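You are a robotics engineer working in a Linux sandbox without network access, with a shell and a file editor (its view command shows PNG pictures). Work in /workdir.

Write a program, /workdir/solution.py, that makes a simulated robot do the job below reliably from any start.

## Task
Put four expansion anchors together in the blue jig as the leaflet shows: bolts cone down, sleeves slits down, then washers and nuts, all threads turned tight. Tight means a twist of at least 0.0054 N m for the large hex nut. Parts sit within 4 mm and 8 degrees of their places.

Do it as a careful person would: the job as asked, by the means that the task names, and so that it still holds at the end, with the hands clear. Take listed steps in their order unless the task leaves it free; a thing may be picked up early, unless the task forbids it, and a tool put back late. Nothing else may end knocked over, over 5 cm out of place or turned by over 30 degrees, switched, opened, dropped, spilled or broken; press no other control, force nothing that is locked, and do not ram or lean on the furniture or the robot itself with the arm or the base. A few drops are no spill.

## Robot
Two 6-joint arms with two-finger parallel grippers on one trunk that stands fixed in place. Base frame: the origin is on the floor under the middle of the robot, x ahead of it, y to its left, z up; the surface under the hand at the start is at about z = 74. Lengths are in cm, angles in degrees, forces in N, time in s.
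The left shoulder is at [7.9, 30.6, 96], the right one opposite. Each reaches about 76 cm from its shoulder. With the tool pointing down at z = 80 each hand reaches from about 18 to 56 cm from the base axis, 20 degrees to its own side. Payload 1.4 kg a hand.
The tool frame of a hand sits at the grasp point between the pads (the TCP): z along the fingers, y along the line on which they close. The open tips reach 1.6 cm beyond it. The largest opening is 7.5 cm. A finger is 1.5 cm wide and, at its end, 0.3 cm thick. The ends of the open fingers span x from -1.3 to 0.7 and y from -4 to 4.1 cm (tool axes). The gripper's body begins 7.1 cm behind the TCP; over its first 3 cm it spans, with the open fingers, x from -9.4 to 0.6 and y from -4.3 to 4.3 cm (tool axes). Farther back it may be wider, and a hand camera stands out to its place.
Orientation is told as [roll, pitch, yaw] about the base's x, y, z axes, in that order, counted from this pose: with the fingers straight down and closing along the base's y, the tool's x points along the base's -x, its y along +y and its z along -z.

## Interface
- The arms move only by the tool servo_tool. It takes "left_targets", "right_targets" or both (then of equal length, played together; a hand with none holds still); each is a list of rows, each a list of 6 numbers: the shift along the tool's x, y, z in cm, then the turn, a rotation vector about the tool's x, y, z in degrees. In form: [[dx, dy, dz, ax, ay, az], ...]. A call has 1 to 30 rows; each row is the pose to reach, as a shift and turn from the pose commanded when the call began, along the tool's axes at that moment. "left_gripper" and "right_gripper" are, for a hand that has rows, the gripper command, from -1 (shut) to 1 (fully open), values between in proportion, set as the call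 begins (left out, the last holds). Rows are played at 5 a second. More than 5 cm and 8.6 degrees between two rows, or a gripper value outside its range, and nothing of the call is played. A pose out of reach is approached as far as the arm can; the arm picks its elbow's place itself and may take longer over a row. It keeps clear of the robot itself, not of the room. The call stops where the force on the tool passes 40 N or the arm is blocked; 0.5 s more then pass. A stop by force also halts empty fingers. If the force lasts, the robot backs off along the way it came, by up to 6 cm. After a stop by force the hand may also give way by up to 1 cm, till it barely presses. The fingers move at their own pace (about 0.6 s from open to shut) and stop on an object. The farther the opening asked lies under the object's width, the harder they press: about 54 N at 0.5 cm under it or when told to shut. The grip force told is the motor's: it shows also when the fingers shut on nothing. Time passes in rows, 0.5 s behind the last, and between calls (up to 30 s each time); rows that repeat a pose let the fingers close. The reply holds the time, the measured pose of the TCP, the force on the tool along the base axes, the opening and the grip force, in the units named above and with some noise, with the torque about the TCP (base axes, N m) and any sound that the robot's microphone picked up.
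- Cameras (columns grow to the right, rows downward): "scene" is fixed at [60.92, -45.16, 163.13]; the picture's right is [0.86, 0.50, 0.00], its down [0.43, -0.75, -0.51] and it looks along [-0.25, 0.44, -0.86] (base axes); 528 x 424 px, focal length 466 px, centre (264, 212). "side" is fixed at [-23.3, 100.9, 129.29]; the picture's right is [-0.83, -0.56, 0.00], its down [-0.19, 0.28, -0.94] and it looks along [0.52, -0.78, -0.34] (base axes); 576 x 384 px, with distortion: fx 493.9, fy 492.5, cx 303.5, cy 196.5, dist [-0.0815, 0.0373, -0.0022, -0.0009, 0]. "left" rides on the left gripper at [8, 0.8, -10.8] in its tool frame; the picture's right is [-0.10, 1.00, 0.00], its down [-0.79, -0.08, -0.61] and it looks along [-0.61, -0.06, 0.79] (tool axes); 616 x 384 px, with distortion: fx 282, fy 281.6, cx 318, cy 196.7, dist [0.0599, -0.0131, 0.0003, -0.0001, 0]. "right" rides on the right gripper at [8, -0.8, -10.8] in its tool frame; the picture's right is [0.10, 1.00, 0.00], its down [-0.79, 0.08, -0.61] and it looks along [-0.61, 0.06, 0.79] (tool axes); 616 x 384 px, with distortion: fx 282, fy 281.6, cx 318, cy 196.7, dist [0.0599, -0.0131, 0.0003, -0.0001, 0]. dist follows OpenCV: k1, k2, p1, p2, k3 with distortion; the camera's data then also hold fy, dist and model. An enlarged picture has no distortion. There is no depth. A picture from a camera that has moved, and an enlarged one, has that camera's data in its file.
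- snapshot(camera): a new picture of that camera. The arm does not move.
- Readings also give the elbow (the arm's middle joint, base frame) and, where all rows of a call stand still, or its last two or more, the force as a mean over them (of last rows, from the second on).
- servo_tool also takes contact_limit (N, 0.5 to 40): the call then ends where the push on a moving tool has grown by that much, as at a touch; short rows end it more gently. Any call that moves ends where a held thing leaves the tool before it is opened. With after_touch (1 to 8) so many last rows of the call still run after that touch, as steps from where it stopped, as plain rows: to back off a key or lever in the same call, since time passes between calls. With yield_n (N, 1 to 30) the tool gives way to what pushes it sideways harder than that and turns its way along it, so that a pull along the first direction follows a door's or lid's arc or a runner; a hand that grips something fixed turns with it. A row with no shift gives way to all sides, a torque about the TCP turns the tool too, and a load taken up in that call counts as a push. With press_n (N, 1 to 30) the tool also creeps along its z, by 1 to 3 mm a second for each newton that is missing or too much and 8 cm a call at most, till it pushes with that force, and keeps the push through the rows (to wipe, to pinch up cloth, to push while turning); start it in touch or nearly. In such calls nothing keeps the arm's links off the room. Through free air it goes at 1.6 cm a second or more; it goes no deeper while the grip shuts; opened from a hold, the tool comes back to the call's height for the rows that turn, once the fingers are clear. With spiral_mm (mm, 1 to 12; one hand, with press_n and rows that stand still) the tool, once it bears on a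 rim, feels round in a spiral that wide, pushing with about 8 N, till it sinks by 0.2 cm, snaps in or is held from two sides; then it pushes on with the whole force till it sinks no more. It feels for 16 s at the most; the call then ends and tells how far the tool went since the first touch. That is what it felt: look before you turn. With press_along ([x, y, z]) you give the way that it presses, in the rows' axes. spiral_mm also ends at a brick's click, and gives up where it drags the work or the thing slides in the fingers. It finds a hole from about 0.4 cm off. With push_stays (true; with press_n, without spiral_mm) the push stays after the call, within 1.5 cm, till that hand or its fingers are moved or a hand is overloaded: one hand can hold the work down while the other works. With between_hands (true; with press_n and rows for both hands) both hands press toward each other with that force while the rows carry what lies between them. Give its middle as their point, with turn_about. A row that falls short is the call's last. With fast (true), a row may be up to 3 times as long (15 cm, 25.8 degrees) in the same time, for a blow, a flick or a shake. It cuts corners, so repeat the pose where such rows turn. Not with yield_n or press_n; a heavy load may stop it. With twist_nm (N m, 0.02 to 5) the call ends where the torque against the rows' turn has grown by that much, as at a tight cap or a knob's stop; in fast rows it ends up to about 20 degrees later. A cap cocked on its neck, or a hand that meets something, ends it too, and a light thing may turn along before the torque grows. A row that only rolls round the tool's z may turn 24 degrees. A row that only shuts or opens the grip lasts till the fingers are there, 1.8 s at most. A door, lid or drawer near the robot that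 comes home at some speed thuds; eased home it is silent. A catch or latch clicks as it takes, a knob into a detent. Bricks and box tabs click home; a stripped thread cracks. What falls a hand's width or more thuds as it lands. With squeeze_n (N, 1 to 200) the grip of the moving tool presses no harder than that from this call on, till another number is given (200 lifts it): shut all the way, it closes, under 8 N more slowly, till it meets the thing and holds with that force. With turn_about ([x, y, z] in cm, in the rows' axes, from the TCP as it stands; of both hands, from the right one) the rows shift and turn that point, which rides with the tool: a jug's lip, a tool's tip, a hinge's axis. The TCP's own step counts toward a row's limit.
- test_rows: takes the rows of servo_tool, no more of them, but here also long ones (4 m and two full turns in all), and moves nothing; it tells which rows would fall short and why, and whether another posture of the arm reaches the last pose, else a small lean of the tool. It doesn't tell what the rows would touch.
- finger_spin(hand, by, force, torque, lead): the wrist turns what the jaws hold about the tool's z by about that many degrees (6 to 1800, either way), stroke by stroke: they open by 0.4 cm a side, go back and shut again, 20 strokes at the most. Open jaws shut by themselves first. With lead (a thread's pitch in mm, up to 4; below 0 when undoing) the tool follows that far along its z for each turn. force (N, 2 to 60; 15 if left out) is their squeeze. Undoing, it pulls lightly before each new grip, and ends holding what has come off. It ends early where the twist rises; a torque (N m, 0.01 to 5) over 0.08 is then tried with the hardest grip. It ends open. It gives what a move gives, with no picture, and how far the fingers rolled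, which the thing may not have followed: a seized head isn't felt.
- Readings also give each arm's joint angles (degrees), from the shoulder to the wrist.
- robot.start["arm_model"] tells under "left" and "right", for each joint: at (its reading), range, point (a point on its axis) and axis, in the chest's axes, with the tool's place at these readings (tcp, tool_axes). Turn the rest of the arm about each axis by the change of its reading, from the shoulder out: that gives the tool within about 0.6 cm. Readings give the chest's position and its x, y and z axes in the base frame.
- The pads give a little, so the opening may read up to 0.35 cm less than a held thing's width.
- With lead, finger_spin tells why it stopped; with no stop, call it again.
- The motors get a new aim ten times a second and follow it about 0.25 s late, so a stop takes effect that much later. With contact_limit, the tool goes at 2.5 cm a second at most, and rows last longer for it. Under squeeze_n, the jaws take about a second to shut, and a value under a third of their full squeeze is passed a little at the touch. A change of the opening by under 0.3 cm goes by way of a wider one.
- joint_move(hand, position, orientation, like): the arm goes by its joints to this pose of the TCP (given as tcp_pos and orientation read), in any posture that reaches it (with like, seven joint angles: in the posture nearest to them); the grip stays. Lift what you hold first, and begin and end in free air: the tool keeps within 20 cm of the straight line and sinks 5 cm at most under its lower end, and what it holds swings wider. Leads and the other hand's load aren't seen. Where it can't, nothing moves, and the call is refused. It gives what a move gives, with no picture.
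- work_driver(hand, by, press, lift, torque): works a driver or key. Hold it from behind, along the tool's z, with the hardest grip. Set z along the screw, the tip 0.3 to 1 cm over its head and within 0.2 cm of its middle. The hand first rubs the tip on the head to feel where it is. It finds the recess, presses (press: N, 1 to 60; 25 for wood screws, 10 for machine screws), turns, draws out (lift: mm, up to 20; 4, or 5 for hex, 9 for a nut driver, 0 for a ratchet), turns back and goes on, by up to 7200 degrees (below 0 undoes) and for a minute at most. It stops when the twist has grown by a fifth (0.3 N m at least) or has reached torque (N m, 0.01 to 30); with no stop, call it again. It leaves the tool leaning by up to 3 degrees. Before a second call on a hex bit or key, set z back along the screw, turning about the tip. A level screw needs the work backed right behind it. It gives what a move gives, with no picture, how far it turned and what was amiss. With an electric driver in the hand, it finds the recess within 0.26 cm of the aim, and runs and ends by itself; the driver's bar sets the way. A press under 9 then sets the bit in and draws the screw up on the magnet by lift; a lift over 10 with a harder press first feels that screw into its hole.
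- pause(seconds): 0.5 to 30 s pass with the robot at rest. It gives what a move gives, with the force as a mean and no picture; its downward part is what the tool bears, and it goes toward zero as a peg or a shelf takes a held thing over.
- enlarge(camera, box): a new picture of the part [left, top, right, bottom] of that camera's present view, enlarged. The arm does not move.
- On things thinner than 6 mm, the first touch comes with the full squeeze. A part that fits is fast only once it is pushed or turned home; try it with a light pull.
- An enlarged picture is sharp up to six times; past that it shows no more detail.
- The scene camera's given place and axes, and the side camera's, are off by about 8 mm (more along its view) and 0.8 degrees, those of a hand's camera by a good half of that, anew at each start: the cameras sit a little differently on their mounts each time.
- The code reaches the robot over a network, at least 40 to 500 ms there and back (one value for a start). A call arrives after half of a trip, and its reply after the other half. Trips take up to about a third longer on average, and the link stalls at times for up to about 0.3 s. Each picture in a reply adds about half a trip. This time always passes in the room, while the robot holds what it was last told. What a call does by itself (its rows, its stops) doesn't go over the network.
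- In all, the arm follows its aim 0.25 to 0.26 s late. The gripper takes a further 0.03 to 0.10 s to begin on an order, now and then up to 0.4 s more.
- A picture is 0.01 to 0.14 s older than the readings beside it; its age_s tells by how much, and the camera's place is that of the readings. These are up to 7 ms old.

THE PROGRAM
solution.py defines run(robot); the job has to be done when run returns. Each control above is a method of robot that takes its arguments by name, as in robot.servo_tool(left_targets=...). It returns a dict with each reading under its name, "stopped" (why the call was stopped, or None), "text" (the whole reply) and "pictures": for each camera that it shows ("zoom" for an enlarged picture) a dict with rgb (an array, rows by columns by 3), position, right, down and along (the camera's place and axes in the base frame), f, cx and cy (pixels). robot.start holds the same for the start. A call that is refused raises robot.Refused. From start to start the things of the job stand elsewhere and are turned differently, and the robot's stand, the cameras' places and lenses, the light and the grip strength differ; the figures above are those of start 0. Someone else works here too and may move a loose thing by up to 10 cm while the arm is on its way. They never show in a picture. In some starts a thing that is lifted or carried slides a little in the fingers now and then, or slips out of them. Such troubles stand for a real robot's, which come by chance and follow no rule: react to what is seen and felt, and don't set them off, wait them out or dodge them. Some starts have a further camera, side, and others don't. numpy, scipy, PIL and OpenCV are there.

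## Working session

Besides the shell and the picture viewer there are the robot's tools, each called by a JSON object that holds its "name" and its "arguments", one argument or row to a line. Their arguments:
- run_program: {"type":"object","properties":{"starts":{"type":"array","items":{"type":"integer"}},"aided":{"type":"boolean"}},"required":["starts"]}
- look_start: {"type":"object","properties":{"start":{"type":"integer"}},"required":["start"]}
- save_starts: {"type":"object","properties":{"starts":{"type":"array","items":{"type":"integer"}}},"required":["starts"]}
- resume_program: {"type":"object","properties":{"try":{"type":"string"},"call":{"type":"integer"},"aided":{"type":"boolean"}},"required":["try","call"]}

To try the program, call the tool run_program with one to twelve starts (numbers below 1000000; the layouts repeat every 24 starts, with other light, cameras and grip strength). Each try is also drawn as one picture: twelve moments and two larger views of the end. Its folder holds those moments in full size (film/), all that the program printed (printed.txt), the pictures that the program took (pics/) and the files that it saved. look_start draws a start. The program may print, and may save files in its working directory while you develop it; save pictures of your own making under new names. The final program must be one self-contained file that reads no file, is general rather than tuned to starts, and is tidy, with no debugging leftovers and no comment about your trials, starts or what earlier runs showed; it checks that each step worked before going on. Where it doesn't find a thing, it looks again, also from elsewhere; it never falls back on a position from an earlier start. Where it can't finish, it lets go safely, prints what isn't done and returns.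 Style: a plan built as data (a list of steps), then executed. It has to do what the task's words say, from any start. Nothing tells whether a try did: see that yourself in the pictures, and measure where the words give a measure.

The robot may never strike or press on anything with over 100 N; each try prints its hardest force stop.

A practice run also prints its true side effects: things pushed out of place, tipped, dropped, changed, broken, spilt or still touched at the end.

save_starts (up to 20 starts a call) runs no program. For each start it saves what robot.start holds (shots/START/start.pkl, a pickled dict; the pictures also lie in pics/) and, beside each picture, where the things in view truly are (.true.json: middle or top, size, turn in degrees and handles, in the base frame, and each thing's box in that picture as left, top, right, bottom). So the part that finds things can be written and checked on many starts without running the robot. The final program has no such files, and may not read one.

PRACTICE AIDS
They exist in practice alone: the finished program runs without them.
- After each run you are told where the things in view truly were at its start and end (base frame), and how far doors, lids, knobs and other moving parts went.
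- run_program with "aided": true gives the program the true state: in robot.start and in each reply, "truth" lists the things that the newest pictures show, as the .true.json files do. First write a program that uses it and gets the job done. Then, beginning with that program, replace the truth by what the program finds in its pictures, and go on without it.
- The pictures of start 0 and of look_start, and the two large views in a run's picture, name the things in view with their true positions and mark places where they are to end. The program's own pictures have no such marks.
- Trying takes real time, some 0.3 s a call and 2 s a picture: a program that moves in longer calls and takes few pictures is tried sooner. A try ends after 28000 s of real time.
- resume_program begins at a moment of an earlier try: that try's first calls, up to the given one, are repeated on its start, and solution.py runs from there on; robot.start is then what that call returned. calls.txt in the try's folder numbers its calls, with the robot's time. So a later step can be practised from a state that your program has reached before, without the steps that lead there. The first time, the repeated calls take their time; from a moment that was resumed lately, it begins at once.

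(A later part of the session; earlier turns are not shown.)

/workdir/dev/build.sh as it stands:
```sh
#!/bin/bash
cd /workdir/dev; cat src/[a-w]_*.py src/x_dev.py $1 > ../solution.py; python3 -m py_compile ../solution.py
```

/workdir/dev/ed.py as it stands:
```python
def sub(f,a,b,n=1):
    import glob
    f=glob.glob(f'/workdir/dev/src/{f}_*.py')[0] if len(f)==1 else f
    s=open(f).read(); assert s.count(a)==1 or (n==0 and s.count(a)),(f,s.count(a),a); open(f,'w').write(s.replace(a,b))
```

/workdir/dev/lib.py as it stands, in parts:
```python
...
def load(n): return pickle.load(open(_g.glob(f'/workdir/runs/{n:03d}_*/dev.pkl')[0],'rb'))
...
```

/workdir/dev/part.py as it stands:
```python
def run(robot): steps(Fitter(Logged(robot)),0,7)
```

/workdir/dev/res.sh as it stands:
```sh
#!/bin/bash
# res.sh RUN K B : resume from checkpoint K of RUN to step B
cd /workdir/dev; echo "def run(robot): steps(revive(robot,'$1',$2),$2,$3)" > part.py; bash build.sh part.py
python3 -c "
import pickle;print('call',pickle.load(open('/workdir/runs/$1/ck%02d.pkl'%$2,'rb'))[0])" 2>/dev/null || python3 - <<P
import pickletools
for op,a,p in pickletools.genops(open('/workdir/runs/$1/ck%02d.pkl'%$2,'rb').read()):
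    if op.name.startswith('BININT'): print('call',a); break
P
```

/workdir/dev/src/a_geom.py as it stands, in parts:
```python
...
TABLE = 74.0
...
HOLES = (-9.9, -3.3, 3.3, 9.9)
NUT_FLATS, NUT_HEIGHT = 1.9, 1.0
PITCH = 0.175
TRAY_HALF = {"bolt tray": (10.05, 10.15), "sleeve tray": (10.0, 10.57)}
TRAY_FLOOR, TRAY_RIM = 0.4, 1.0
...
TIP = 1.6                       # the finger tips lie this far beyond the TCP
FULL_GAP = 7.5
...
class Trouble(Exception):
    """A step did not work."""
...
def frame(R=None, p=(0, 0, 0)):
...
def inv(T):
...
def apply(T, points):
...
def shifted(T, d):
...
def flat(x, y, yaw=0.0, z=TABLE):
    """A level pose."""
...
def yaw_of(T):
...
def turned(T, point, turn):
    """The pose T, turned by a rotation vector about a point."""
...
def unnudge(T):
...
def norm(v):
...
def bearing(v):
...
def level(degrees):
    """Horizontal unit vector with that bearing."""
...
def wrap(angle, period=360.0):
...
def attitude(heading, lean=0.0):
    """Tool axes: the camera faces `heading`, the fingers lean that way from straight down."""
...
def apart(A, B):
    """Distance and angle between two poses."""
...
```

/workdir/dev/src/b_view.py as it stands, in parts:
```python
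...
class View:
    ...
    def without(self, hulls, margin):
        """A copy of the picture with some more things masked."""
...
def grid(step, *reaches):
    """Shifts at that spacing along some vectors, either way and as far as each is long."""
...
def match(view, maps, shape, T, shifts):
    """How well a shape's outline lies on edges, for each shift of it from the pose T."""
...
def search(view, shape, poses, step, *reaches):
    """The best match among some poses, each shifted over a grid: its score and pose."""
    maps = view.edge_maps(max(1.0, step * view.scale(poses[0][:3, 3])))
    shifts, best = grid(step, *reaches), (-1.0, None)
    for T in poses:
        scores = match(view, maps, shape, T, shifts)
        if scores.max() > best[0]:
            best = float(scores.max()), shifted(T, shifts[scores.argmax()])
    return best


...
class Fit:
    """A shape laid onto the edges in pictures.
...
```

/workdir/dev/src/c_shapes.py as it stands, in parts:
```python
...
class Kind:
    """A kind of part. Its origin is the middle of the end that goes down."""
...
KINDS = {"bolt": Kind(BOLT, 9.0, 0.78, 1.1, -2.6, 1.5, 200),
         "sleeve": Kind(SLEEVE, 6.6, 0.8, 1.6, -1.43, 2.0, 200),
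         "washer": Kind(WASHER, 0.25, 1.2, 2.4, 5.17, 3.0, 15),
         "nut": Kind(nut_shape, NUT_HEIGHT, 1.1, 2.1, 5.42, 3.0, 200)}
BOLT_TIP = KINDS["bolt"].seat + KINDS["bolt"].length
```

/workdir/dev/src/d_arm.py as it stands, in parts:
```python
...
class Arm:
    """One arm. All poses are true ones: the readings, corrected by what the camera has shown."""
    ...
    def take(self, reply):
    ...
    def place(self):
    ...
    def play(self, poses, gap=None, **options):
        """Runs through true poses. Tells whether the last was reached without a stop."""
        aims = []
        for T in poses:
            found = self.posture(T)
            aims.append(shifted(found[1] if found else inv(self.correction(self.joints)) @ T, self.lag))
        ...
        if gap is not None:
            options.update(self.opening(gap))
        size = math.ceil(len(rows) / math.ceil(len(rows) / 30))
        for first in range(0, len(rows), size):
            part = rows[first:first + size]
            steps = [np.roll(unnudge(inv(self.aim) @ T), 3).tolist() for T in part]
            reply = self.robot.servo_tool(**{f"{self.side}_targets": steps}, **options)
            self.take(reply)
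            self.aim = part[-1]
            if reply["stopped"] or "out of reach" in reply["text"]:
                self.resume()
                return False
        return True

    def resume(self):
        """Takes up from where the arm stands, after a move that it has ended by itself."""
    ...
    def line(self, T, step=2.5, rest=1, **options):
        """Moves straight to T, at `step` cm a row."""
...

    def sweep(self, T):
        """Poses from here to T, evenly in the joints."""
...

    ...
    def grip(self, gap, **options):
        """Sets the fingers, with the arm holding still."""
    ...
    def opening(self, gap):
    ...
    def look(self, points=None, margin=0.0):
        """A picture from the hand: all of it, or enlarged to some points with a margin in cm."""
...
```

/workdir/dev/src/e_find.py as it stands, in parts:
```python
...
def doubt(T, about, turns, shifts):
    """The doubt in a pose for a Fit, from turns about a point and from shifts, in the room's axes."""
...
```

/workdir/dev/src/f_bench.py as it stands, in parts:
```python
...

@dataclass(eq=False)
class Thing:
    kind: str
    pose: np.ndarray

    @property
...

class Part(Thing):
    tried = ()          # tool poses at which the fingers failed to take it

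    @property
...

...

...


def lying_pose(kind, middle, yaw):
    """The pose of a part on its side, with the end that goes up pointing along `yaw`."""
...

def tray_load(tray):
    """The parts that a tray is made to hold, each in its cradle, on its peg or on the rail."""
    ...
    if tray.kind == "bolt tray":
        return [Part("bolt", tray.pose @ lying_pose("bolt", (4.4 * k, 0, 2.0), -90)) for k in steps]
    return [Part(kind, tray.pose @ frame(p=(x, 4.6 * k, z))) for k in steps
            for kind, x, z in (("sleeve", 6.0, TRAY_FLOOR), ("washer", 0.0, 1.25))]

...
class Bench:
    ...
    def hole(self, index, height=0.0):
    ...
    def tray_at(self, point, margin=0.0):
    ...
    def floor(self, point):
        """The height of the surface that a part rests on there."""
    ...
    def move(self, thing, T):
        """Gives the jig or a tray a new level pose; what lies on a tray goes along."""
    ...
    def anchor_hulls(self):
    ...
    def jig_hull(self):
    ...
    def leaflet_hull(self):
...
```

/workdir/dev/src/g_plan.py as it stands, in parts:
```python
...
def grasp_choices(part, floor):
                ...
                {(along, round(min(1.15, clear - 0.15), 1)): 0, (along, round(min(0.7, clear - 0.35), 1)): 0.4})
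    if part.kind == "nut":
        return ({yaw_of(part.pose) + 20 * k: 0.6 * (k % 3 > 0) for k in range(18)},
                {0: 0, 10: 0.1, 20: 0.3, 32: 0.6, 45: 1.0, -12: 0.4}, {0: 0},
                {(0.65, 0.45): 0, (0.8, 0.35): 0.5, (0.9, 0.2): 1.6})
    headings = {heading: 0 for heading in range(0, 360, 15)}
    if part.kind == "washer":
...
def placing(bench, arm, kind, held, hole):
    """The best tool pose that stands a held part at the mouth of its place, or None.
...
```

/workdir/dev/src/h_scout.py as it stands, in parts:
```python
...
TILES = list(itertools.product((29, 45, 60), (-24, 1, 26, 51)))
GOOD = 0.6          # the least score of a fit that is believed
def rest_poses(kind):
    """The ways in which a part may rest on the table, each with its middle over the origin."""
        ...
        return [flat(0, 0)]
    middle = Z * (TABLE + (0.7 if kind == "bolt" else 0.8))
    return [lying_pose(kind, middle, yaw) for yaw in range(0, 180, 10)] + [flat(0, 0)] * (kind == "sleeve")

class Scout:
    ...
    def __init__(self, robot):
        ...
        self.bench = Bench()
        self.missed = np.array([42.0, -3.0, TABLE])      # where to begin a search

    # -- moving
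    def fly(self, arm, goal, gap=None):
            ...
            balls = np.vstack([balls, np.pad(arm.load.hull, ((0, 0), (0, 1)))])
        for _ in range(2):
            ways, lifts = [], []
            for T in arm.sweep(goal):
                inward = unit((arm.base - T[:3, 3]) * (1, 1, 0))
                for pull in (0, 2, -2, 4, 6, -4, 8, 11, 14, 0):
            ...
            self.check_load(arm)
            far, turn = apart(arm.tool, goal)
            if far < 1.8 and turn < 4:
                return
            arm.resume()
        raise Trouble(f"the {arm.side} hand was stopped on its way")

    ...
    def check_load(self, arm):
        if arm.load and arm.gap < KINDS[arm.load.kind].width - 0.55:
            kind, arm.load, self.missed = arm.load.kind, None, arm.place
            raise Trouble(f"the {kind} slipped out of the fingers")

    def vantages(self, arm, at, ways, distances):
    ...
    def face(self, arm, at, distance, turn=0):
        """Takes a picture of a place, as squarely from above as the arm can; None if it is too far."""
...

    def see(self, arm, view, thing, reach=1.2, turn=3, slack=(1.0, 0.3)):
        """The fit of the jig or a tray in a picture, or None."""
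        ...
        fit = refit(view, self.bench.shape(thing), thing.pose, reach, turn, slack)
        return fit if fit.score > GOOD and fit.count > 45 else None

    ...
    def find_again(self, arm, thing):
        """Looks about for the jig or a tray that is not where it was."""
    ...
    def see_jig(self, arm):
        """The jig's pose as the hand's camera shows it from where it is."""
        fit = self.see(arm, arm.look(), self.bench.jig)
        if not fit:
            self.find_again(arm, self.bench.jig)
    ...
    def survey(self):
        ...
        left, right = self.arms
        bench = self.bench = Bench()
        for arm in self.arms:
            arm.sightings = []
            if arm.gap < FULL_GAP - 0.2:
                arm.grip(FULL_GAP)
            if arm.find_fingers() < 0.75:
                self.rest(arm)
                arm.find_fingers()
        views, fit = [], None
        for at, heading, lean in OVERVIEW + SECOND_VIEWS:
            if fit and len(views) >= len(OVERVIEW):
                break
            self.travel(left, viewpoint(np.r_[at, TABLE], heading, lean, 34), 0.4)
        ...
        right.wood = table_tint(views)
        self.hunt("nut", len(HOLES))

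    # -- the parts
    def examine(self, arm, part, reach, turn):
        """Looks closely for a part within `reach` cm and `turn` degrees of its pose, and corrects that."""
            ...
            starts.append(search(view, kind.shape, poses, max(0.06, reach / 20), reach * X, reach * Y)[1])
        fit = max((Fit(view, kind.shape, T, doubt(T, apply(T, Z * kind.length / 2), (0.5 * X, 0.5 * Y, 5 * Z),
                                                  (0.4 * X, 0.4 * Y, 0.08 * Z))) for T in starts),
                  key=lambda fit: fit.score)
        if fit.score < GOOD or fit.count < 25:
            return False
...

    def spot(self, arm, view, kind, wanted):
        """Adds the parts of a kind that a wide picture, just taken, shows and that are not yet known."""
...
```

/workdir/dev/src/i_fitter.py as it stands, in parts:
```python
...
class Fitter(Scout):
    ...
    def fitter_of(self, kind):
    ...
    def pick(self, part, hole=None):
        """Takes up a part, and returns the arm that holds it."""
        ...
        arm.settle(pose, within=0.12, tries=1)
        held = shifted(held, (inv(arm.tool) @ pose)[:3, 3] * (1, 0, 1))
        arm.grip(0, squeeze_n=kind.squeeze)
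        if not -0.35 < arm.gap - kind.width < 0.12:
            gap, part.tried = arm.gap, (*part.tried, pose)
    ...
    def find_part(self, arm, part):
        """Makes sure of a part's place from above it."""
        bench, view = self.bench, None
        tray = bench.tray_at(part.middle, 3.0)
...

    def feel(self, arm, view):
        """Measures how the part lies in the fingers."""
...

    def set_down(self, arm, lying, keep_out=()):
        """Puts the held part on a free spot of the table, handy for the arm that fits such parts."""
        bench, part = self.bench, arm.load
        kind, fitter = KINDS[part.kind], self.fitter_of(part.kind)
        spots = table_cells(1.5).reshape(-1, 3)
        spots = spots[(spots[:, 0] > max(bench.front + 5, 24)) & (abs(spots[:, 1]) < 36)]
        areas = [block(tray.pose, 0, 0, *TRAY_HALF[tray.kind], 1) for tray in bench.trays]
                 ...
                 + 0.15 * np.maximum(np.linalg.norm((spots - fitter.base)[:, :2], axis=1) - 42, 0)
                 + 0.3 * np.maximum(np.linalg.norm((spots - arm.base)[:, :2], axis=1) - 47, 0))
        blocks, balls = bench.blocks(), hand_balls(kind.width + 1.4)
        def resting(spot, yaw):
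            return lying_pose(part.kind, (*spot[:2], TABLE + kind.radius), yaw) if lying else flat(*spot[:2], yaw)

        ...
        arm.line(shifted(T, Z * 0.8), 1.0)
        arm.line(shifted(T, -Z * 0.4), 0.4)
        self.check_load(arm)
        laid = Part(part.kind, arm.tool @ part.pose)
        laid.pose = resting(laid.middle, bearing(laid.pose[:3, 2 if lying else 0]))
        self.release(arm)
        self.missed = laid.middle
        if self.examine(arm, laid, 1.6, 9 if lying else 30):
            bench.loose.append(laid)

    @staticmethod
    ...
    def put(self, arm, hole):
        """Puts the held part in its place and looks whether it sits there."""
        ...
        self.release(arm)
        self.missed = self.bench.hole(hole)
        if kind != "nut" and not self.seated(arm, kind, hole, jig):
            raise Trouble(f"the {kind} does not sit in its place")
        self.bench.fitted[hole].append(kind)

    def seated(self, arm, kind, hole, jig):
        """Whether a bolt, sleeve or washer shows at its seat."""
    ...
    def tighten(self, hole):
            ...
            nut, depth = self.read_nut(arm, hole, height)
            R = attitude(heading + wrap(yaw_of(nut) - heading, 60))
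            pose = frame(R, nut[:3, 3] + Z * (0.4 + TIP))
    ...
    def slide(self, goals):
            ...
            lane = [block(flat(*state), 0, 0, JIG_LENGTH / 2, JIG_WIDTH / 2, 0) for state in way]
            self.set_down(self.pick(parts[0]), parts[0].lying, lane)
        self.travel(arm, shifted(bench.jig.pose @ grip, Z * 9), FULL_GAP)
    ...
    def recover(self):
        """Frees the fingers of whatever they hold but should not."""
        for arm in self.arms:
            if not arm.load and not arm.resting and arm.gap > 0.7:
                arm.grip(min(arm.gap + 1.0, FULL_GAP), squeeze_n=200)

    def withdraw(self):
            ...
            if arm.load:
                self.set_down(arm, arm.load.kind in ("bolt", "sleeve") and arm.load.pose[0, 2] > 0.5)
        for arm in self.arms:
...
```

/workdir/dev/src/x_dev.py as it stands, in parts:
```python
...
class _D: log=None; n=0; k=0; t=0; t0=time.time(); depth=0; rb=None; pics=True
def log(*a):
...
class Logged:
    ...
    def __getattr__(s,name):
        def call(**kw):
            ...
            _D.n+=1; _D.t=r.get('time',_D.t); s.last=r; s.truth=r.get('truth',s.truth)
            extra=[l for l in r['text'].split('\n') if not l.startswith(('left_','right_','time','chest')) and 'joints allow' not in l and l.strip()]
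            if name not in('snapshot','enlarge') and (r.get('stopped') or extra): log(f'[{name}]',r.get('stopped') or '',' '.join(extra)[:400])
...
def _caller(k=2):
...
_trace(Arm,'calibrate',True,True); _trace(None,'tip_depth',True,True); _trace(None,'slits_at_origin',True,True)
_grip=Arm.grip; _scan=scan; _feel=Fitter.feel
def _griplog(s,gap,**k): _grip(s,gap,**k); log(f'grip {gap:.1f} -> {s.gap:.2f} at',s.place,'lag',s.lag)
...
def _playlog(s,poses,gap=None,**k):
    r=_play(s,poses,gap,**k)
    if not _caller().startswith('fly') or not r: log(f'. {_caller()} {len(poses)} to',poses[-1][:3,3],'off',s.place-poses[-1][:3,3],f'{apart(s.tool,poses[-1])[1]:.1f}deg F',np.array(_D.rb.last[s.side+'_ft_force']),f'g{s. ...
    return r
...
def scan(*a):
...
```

View /workdir/dev/m.png

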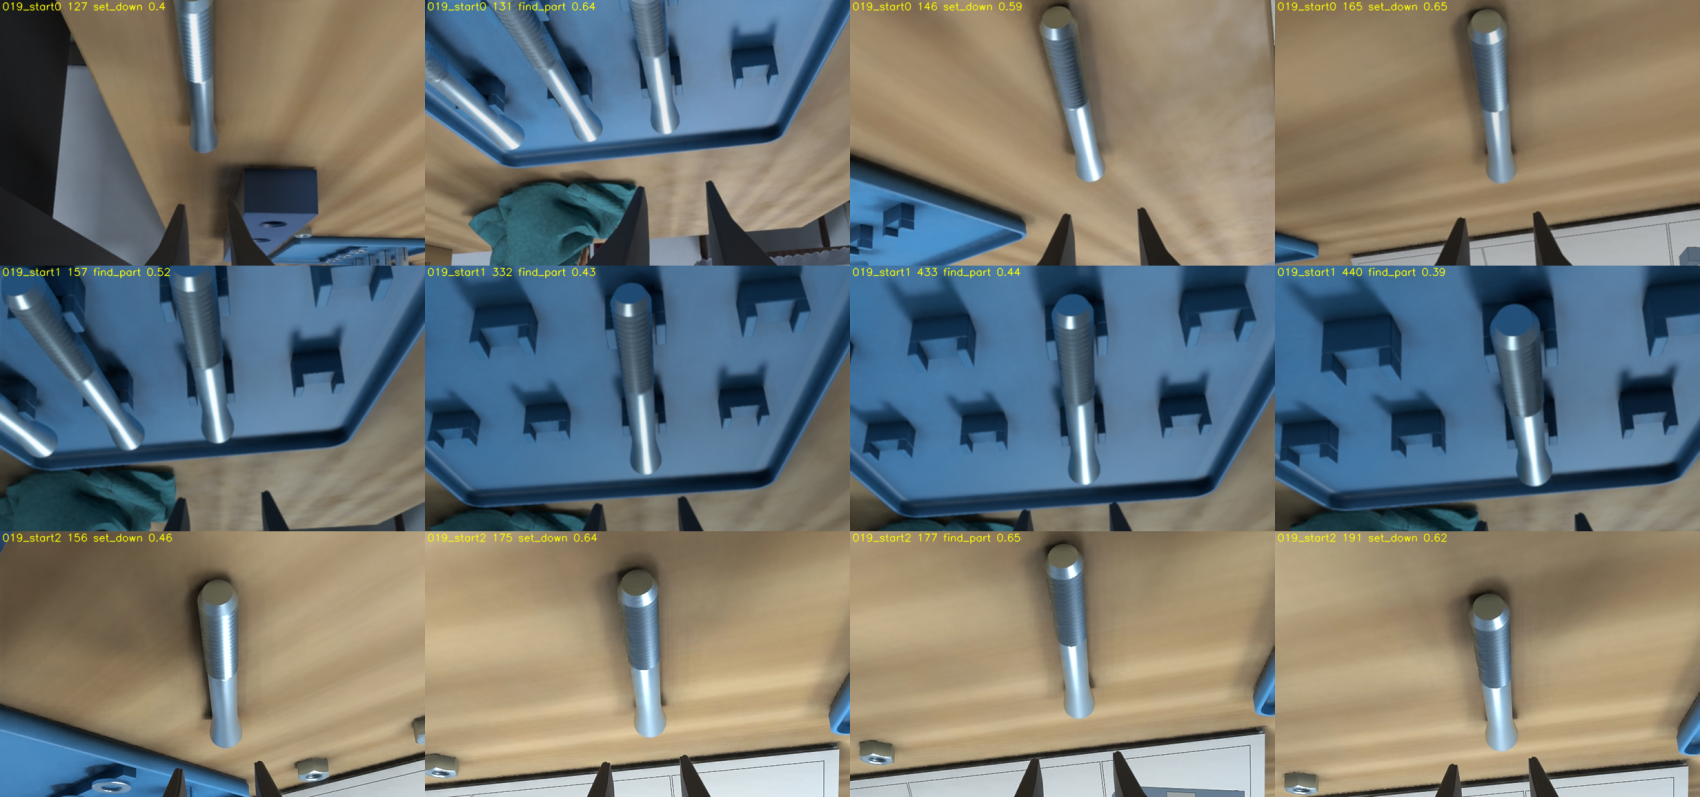

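```bash
cd /workdir && python3 - <<'E'
import sys; sys.path.insert(0,'dev')
from ed import sub
# search prefers the guess
sub('b','''    shifts, best = grid(step, *reaches), (-1.0, None)
    for T in poses:
        scores = match(view, maps, shape, T, shifts)
''','''    shifts, best = grid(step, *reaches), (-1.0, None)
    distrust = 0.02 * (shifts ** 2).sum(1) / max(map(norm, reaches)) ** 2
    for T in poses:
        scores = match(view, maps, shape, T, shifts) - distrust
''')
sub('c','Kind(nut_shape, NUT_HEIGHT, 1.1, 2.1, 5.42, 3.0, 200)','Kind(nut_shape, NUT_HEIGHT, 1.1, NUT_FLATS, 5.42, 3.0, 200)')
sub('a','''PITCH = 0.175
''','''NUT_HOLD = 30.0                 # the hand's heading from the nut's x at which the pads lie firmly
PITCH = 0.175
''')
sub('g','''({yaw_of(part.pose) + 20 * k: 0.6 * (k % 3 > 0) for k in range(18)},''','''({yaw_of(part.pose) + NUT_HOLD + 60 * k + off: abs(off) / 25 for k in range(6) for off in (-16, 0, 16)},''')
sub('d','''        options.update(self.opening(gap))
        self.take(self.robot.servo_tool(**{f"{self.side}_targets": [[0.0] * 6] * 4}, **options))
''','''        for _ in range(2):
            if self.send([self.aim] * 4, **self.opening(gap), **options):
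                return
''')
sub('d','''        for first in range(0, len(rows), size):
            part = rows[first:first + size]
            steps = [np.roll(unnudge(inv(self.aim) @ T), 3).tolist() for T in part]
            reply = self.robot.servo_tool(**{f"{self.side}_targets": steps}, **options)
            self.take(reply)
            self.aim = part[-1]
            if reply["stopped"] or "out of reach" in reply["text"]:
                self.resume()
                return False
        return True
''','''        return all(self.send(rows[first:first + size], **options) for first in range(0, len(rows), size))

    def send(self, rows, **options):
        steps = [np.roll(unnudge(inv(self.aim) @ T), 3).tolist() for T in rows]
        reply = self.robot.servo_tool(**{f"{self.side}_targets": steps}, **options)
        self.take(reply)
        self.aim = rows[-1]
        if reply["stopped"] or "out of reach" in reply["text"]:
            self.resume()
            return False
        return True
''')
sub('d','''    def sweep(self, T):''','''    def relax(self):
        """Stops pressing on whatever the hand has come to rest against."""
        self.lag = np.zeros(3)
        self.line(self.tool, 0.5)

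    def sweep(self, T):''')
sub('f','''class Part(Thing):
    tried = ()          # tool poses at which the fingers failed to take it
''','''@dataclass(eq=False)
class Part(Thing):
    stowed: bool = False    # whether it lies where its tray is made to hold it
    tried: tuple = ()       # tool poses at which the fingers failed to take it
''')
sub('f','''lying_pose("bolt", (4.4 * k, 0, 2.0), -90)) for k in steps]
    return [Part(kind, tray.pose @ frame(p=(x, 4.6 * k, z))) for k in steps''','''lying_pose("bolt", (4.4 * k, 0, 2.05), -90), True) for k in steps]
    return [Part(kind, tray.pose @ frame(p=(x, 4.6 * k, z)), True) for k in steps''')
sub('f','''def tray_load(tray):''','''def rolled_pose(kind, spot, yaw):
    """The pose of a part that lies on its side on the table."""
    height, dip = (0.68, 1.6) if kind == "bolt" else (KINDS[kind].radius, 0.0)
    middle = np.r_[spot[:2], TABLE + height]
    return turned(lying_pose(kind, middle, yaw), middle, level(yaw + 90) * dip)


def tray_load(tray):''')
sub('h','''    middle = Z * (TABLE + (0.7 if kind == "bolt" else 0.8))
    return [lying_pose(kind, middle, yaw) for yaw in range(0, 180, 10)]''','''    return [rolled_pose(kind, (0, 0), yaw) for yaw in range(0, 180, 10)]''')
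sub('h','''        self.missed = np.array([42.0, -3.0, TABLE])      # where to begin a search
''','''        self.lost = None            # the kind of a part that has gone missing, and where
''')
sub('h','''            far, turn = apart(arm.tool, goal)
            if far < 1.8 and turn < 4:
                return
            arm.resume()
''','''            far, turn = apart(arm.tool, goal)
            if far < 1.5 and turn < 2.5:
                return
            arm.resume()
''')
sub('h','''            kind, arm.load, self.missed = arm.load.kind, None, arm.place
            raise Trouble(f"the {kind} slipped out of the fingers")
''','''            kind, arm.load = arm.load.kind, None
            self.lose(kind, arm.place, "slipped out of the fingers")

    def lose(self, kind, place, how):
        self.lost = kind, place
        raise Trouble(f"the {kind} {how}")
''')
sub('h','''    def see(self, arm, view, thing, reach=1.2, turn=3, slack=(1.0, 0.3)):''','''    def see(self, arm, view, thing, reach=1.2, turn=3, slack=(1.0, 0.3), least=45):''')
sub('h','fit.score > GOOD and fit.count > 45 else None','fit.score > GOOD and fit.count > least else None')
sub('h','''        fit = self.see(arm, arm.look(), self.bench.jig)
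''','''        fit = self.see(arm, arm.look(), self.bench.jig, least=25)
''')
sub('h','''        self.hunt("nut", len(HOLES))
''','''        self.hunt("nut", np.array([*bench.jig.place[:1], -3.0]))
''')
sub('h','''        fit = max((Fit(view, kind.shape, T, doubt(T, apply(T, Z * kind.length / 2), (0.5 * X, 0.5 * Y, 5 * Z),
                                                  (0.4 * X, 0.4 * Y, 0.08 * Z))) for T in starts),
                  key=lambda fit: fit.score)
''','''        tilt, reaches = (1.5, (9, 7, 5, 4, 3, 2, 2)) if part.lying else (0.5, (5, 4, 3, 2, 2))
        fit = max((Fit(view, kind.shape, T, doubt(T, apply(T, Z * kind.length / 2), (tilt * X, tilt * Y, 5 * Z),
                                                  (0.4 * X, 0.4 * Y, 0.15 * Z)), reaches) for T in starts),
                  key=lambda fit: fit.score)
''')
s=open('dev/src/h_scout.py').read()
s=s[:s.index('    def spot(self')]+'''    def missing(self, kind):
        """How many parts of a kind are neither fitted, nor held, nor known to lie somewhere."""
        return (sum(kind not in parts for parts in self.bench.fitted) - len(self.bench.parts(kind))
                - sum(arm.load.kind == kind for arm in self.arms if arm.load))

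    def spot(self, arm, view, kind):
        """Adds the parts of a kind that a wide picture, just taken, shows and that are not yet known."""
        bench = self.bench
        known = bench.anchor_hulls() + [bench.jig_hull(), bench.leaflet_hull()] + [part.hull for part in bench.loose]
        parts = [Part(kind, T) for _, T in scan(view.without(known, 0.35), arm.wood, KINDS[kind].shape,
                                                rest_poses(kind), 3)]
        stowed = [part for tray in bench.trays for part in tray_load(tray) if part.kind == kind]
        for part in parts:
            part.pose = shifted(part.pose, Z * (bench.floor(part.middle) - TABLE))
            near = [other for other in stowed if norm((other.middle - part.middle)[:2]) < 2.0]
            for choice in near + [part]:
                if (self.missing(kind) and self.examine(arm, choice, 1.0, 9 if choice.lying else 30)
                        and all(norm(choice.middle - other.middle) > 1.2 for other in bench.loose)):
                    bench.loose.append(choice)
                    break

    def hunt(self, kind, start, turn=0):
        """Looks over the table, tile by tile from a place, until no part of a kind is missing."""
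        tiles = [np.r_[tile, TABLE] for tile in [start[:2]] + TILES if tile is not None]
        tiles = tiles[:1] + [tile for tile in tiles if norm(tile - tiles[0]) > 6]
        start, arm = tiles[0], None
        while tiles and self.missing(kind):
            owners = [self.left if tile[1] > 12 else self.right for tile in tiles]
            k = np.argmin([norm(tile - start) + 22 * (owner is not arm) for tile, owner in zip(tiles, owners)])
            arm = owners[k]
            view = self.face(arm, tiles.pop(k), 27, turn)
            if view:
                self.spot(arm, view, kind)

'''
s=s.replace("[start[:2]] + TILES if tile is not None]","[start[:2]] + TILES]").replace('np.array([*bench.jig.place[:1], -3.0])','(42, -3)')
open('dev/src/h_scout.py','w').write(s)

sub('i','''        held = shifted(held, (inv(arm.tool) @ pose)[:3, 3] * (1, 0, 1))
        arm.grip(0, squeeze_n=kind.squeeze)
        if not -0.35 < arm.gap - kind.width < 0.12:''','''        if part.kind == "nut":
            held = held @ flat(0, 0, wrap(bearing(-pose[:3, 0]) - NUT_HOLD - yaw_of(grasp.pose @ held), 60), 0)
        held = shifted(held, (inv(arm.tool) @ pose)[:3, 3] * (1, 0, 1))
        arm.grip(0, squeeze_n=kind.squeeze)
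        if not -0.35 < arm.gap - kind.width < 0.1:''')
s=open('dev/src/i_fitter.py').read()
a=s.index('        bench, view = self.bench, None'); b=s.index('    def feel(')
s=s[:a]+'''        bench, before = self.bench, part.middle
        tray = bench.tray_at(before, 3.0)
        if self.examine(arm, part, 1.6, 9 if part.lying else 30):
            pose = part.pose
            if part.stowed:
                bench.move(tray, shifted(tray.pose, part.middle - before))
            elif tray:
                fit = self.see(arm, arm.look(), tray)
                bench.move(tray, fit.pose if fit else tray.pose)
            part.pose = pose
            return
        if tray:
            pose = tray.pose
            self.find_again(arm, tray)
            if apart(pose, tray.pose)[0] > 1.5 or apart(pose, tray.pose)[1] > 5:
                raise Trouble(f"the {tray.kind} has been moved")
        bench.loose.remove(part)
        self.lose(part.kind, before, "is no longer where it was")

'''+s[b:]
open('dev/src/i_fitter.py','w').write(s)
sub('i','''                 + 0.3 * np.maximum(np.linalg.norm((spots - arm.base)[:, :2], axis=1) - 47, 0))''','''                 + 0.3 * np.maximum(abs(np.linalg.norm((spots - arm.base)[:, :2], axis=1) - 38) - 9, 0))''')
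sub('i','''lying_pose(part.kind, (*spot[:2], TABLE + kind.radius), yaw) if lying''','''rolled_pose(part.kind, spot, yaw) if lying''')
sub('i','''        arm.line(shifted(T, -Z * 0.4), 0.4)
        self.check_load(arm)
''','''        arm.line(shifted(T, -Z * 0.25), 0.4)
        arm.relax()
        self.check_load(arm)
''')
sub('i','''        self.missed = laid.middle
        if self.examine(arm, laid, 1.6, 9 if lying else 30):
            bench.loose.append(laid)
''','''        if not self.examine(arm, laid, 1.6, 9 if lying else 30):
            self.lose(laid.kind, laid.middle, "did not stay where it was put down")
        bench.loose.append(laid)
''')
sub('i','''        self.missed = self.bench.hole(hole)
        if kind != "nut" and not self.seated(arm, kind, hole, jig):
            raise Trouble(f"the {kind} does not sit in its place")
''','''        if kind != "nut" and not self.seated(arm, kind, hole, jig):
            self.lose(kind, self.bench.hole(hole), "does not sit in its place")
''')
sub('i','''        bench = self.bench
        for _ in range(4):
            arm = next((arm for arm in self.arms if arm.load), None)
            if arm:
                lying = kind in ("bolt", "sleeve") and abs(arm.load.pose[2, 2]) < 0.85 and arm.load.pose[0, 2] > 0
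                if self.failures % 3 == 2 or placing(bench, arm, kind, arm.load.pose, hole) is None:
                    self.set_down(arm, lying)
                    continue
                return self.put(arm, hole)
            self.hunt(kind, 1, (0, 50, -50))
            if not bench.parts(kind):
''','''        bench = self.bench
        for turn in range(6):
            arm = next((arm for arm in self.arms if arm.load), None)
            if arm:
                if (turn == 0 and self.failures % 3 == 2) or placing(bench, arm, kind, arm.load.pose, hole) is None:
                    self.set_down(arm)
                    continue
                return self.put(arm, hole)
            if not bench.parts(kind):
                self.hunt(kind, bench.hole(hole), (50, -50, 0)[self.failures % 3])
            if not bench.parts(kind):
''')
sub('i','''    def set_down(self, arm, lying, keep_out=()):''','''    def set_down(self, arm, keep_out=()):''')
sub('i','''        kind, fitter = KINDS[part.kind], self.fitter_of(part.kind)
''','''        kind, fitter = KINDS[part.kind], self.fitter_of(part.kind)
        lying = part.kind == "bolt" or (part.kind == "sleeve" and part.pose[2, 2] > -0.3)
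''')
sub('i','self.set_down(self.pick(parts[0]), parts[0].lying, lane)','self.set_down(self.pick(parts[0]), lane)')
sub('i','self.set_down(arm, arm.load.kind in ("bolt", "sleeve") and arm.load.pose[0, 2] > 0.5)','self.set_down(arm)')
sub('i','R = attitude(heading + wrap(yaw_of(nut) - heading, 60))','R = attitude(heading + wrap(yaw_of(nut) + NUT_HOLD - heading, 60))')
sub('i','''        """Frees the fingers of whatever they hold but should not."""
        for arm in self.arms:
            if not arm.load and not arm.resting and arm.gap > 0.7:
                arm.grip(min(arm.gap + 1.0, FULL_GAP), squeeze_n=200)
''','''        """Frees the fingers of whatever they hold but should not, and looks for what was lost."""
        for arm in self.arms:
            if not arm.load and not arm.resting and arm.gap > 0.7:
                arm.grip(min(arm.gap + 1.0, FULL_GAP), squeeze_n=200)
        if self.lost:
            lost, self.lost = self.lost, None
            self.hunt(*lost)
''')
sub('x',"""and 'joints allow' not in l and l.strip()]""","""and 'joints allow' not in l and 'stops so far' not in l and l.strip()]""")
sub('x',"if not _caller().startswith('fly') or not r:","if not _caller().startswith(('fly','settle')) or not r:")
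sub('x',"""_grip=Arm.grip;""","""_settle=Arm.settle
def _settlelog(s,T,point=(0,0,TIP),**k):
    n=_D.n; _settle(s,T,point,**k); log(f'. settle x{_D.n-n} off',apply(s.tool,point)-apply(T,point),'lag',s.lag)
Arm.settle=_settlelog
_grip=Arm.grip;""")
E
bash dev/res.sh 019_start1 5 24; grep -n "missed" dev/src/*.py
```

```text
call 207
```

```bash
cd /workdir && ls && ls dev dev/src && wc -l dev/src/*.py && cat dev/build.sh dev/res.sh dev/full3.py dev/lg.sh
```

```text
__pycache__
dev
pics
runs
shots
solution.py
start0
dev:
base.py
bolts.pkl
build.sh
cal0.pkl
ed.py
exp1.py
exp2.py
exp3.py
exp4.py
exp5.py
exp6.py
exp7.py
fing.py
fing2.py
fits.py
full3.py
lg.sh
lib.py
list.py
m.png
mont.py
part.py
res.sh
scenes0.png
scenes1.png
show.py
src
surv.pkl
t1.py
t10.py
t11.py
t12.py
t13.py
t14.py
t15.py
t16.py
t17.py
t18.py
t19.py
t2.py
t20.py
t21.py
t22.py
t3.py
t4.py
t5.py
t6.py
t7.py
t8.py
t9.py
v0.py

dev/src:
a_geom.py
b_view.py
c_shapes.py
d_arm.py
e_find.py
f_bench.py
g_plan.py
h_scout.py
i_fitter.py
j_run.py
x_dev.py
   126 dev/src/a_geom.py
   216 dev/src/b_view.py
   158 dev/src/c_shapes.py
   288 dev/src/d_arm.py
   184 dev/src/e_find.py
   174 dev/src/f_bench.py
   179 dev/src/g_plan.py
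   263 dev/src/h_scout.py
   472 dev/src/i_fitter.py
    31 dev/src/j_run.py
   117 dev/src/x_dev.py
  2208 total
#!/bin/bash
cd /workdir/dev; cat src/[a-w]_*.py src/x_dev.py $1 > ../solution.py; python3 -m py_compile ../solution.py
#!/bin/bash
# res.sh RUN K B : resume from checkpoint K of RUN to step B
cd /workdir/dev; echo "def run(robot): steps(revive(robot,'$1',$2),$2,$3)" > part.py; bash build.sh part.py
python3 -c "
import pickle;print('call',pickle.load(open('/workdir/runs/$1/ck%02d.pkl'%$2,'rb'))[0])" 2>/dev/null || python3 - <<P
import pickletools
for op,a,p in pickletools.genops(open('/workdir/runs/$1/ck%02d.pkl'%$2,'rb').read()):
    if op.name.startswith('BININT'): print('call',a); break
P
ATTEMPTS=3
#!/bin/bash
# lg.sh RUN from-call to-call [width]
awk -v a=$2 -v b=$3 '$1>=a && $1<=b' /workdir/runs/$1/log.txt | sed -E 's/ +/ /g; s/\[ /[/g; s/ \]/]/g' | cut -c1-${4:-150}
```

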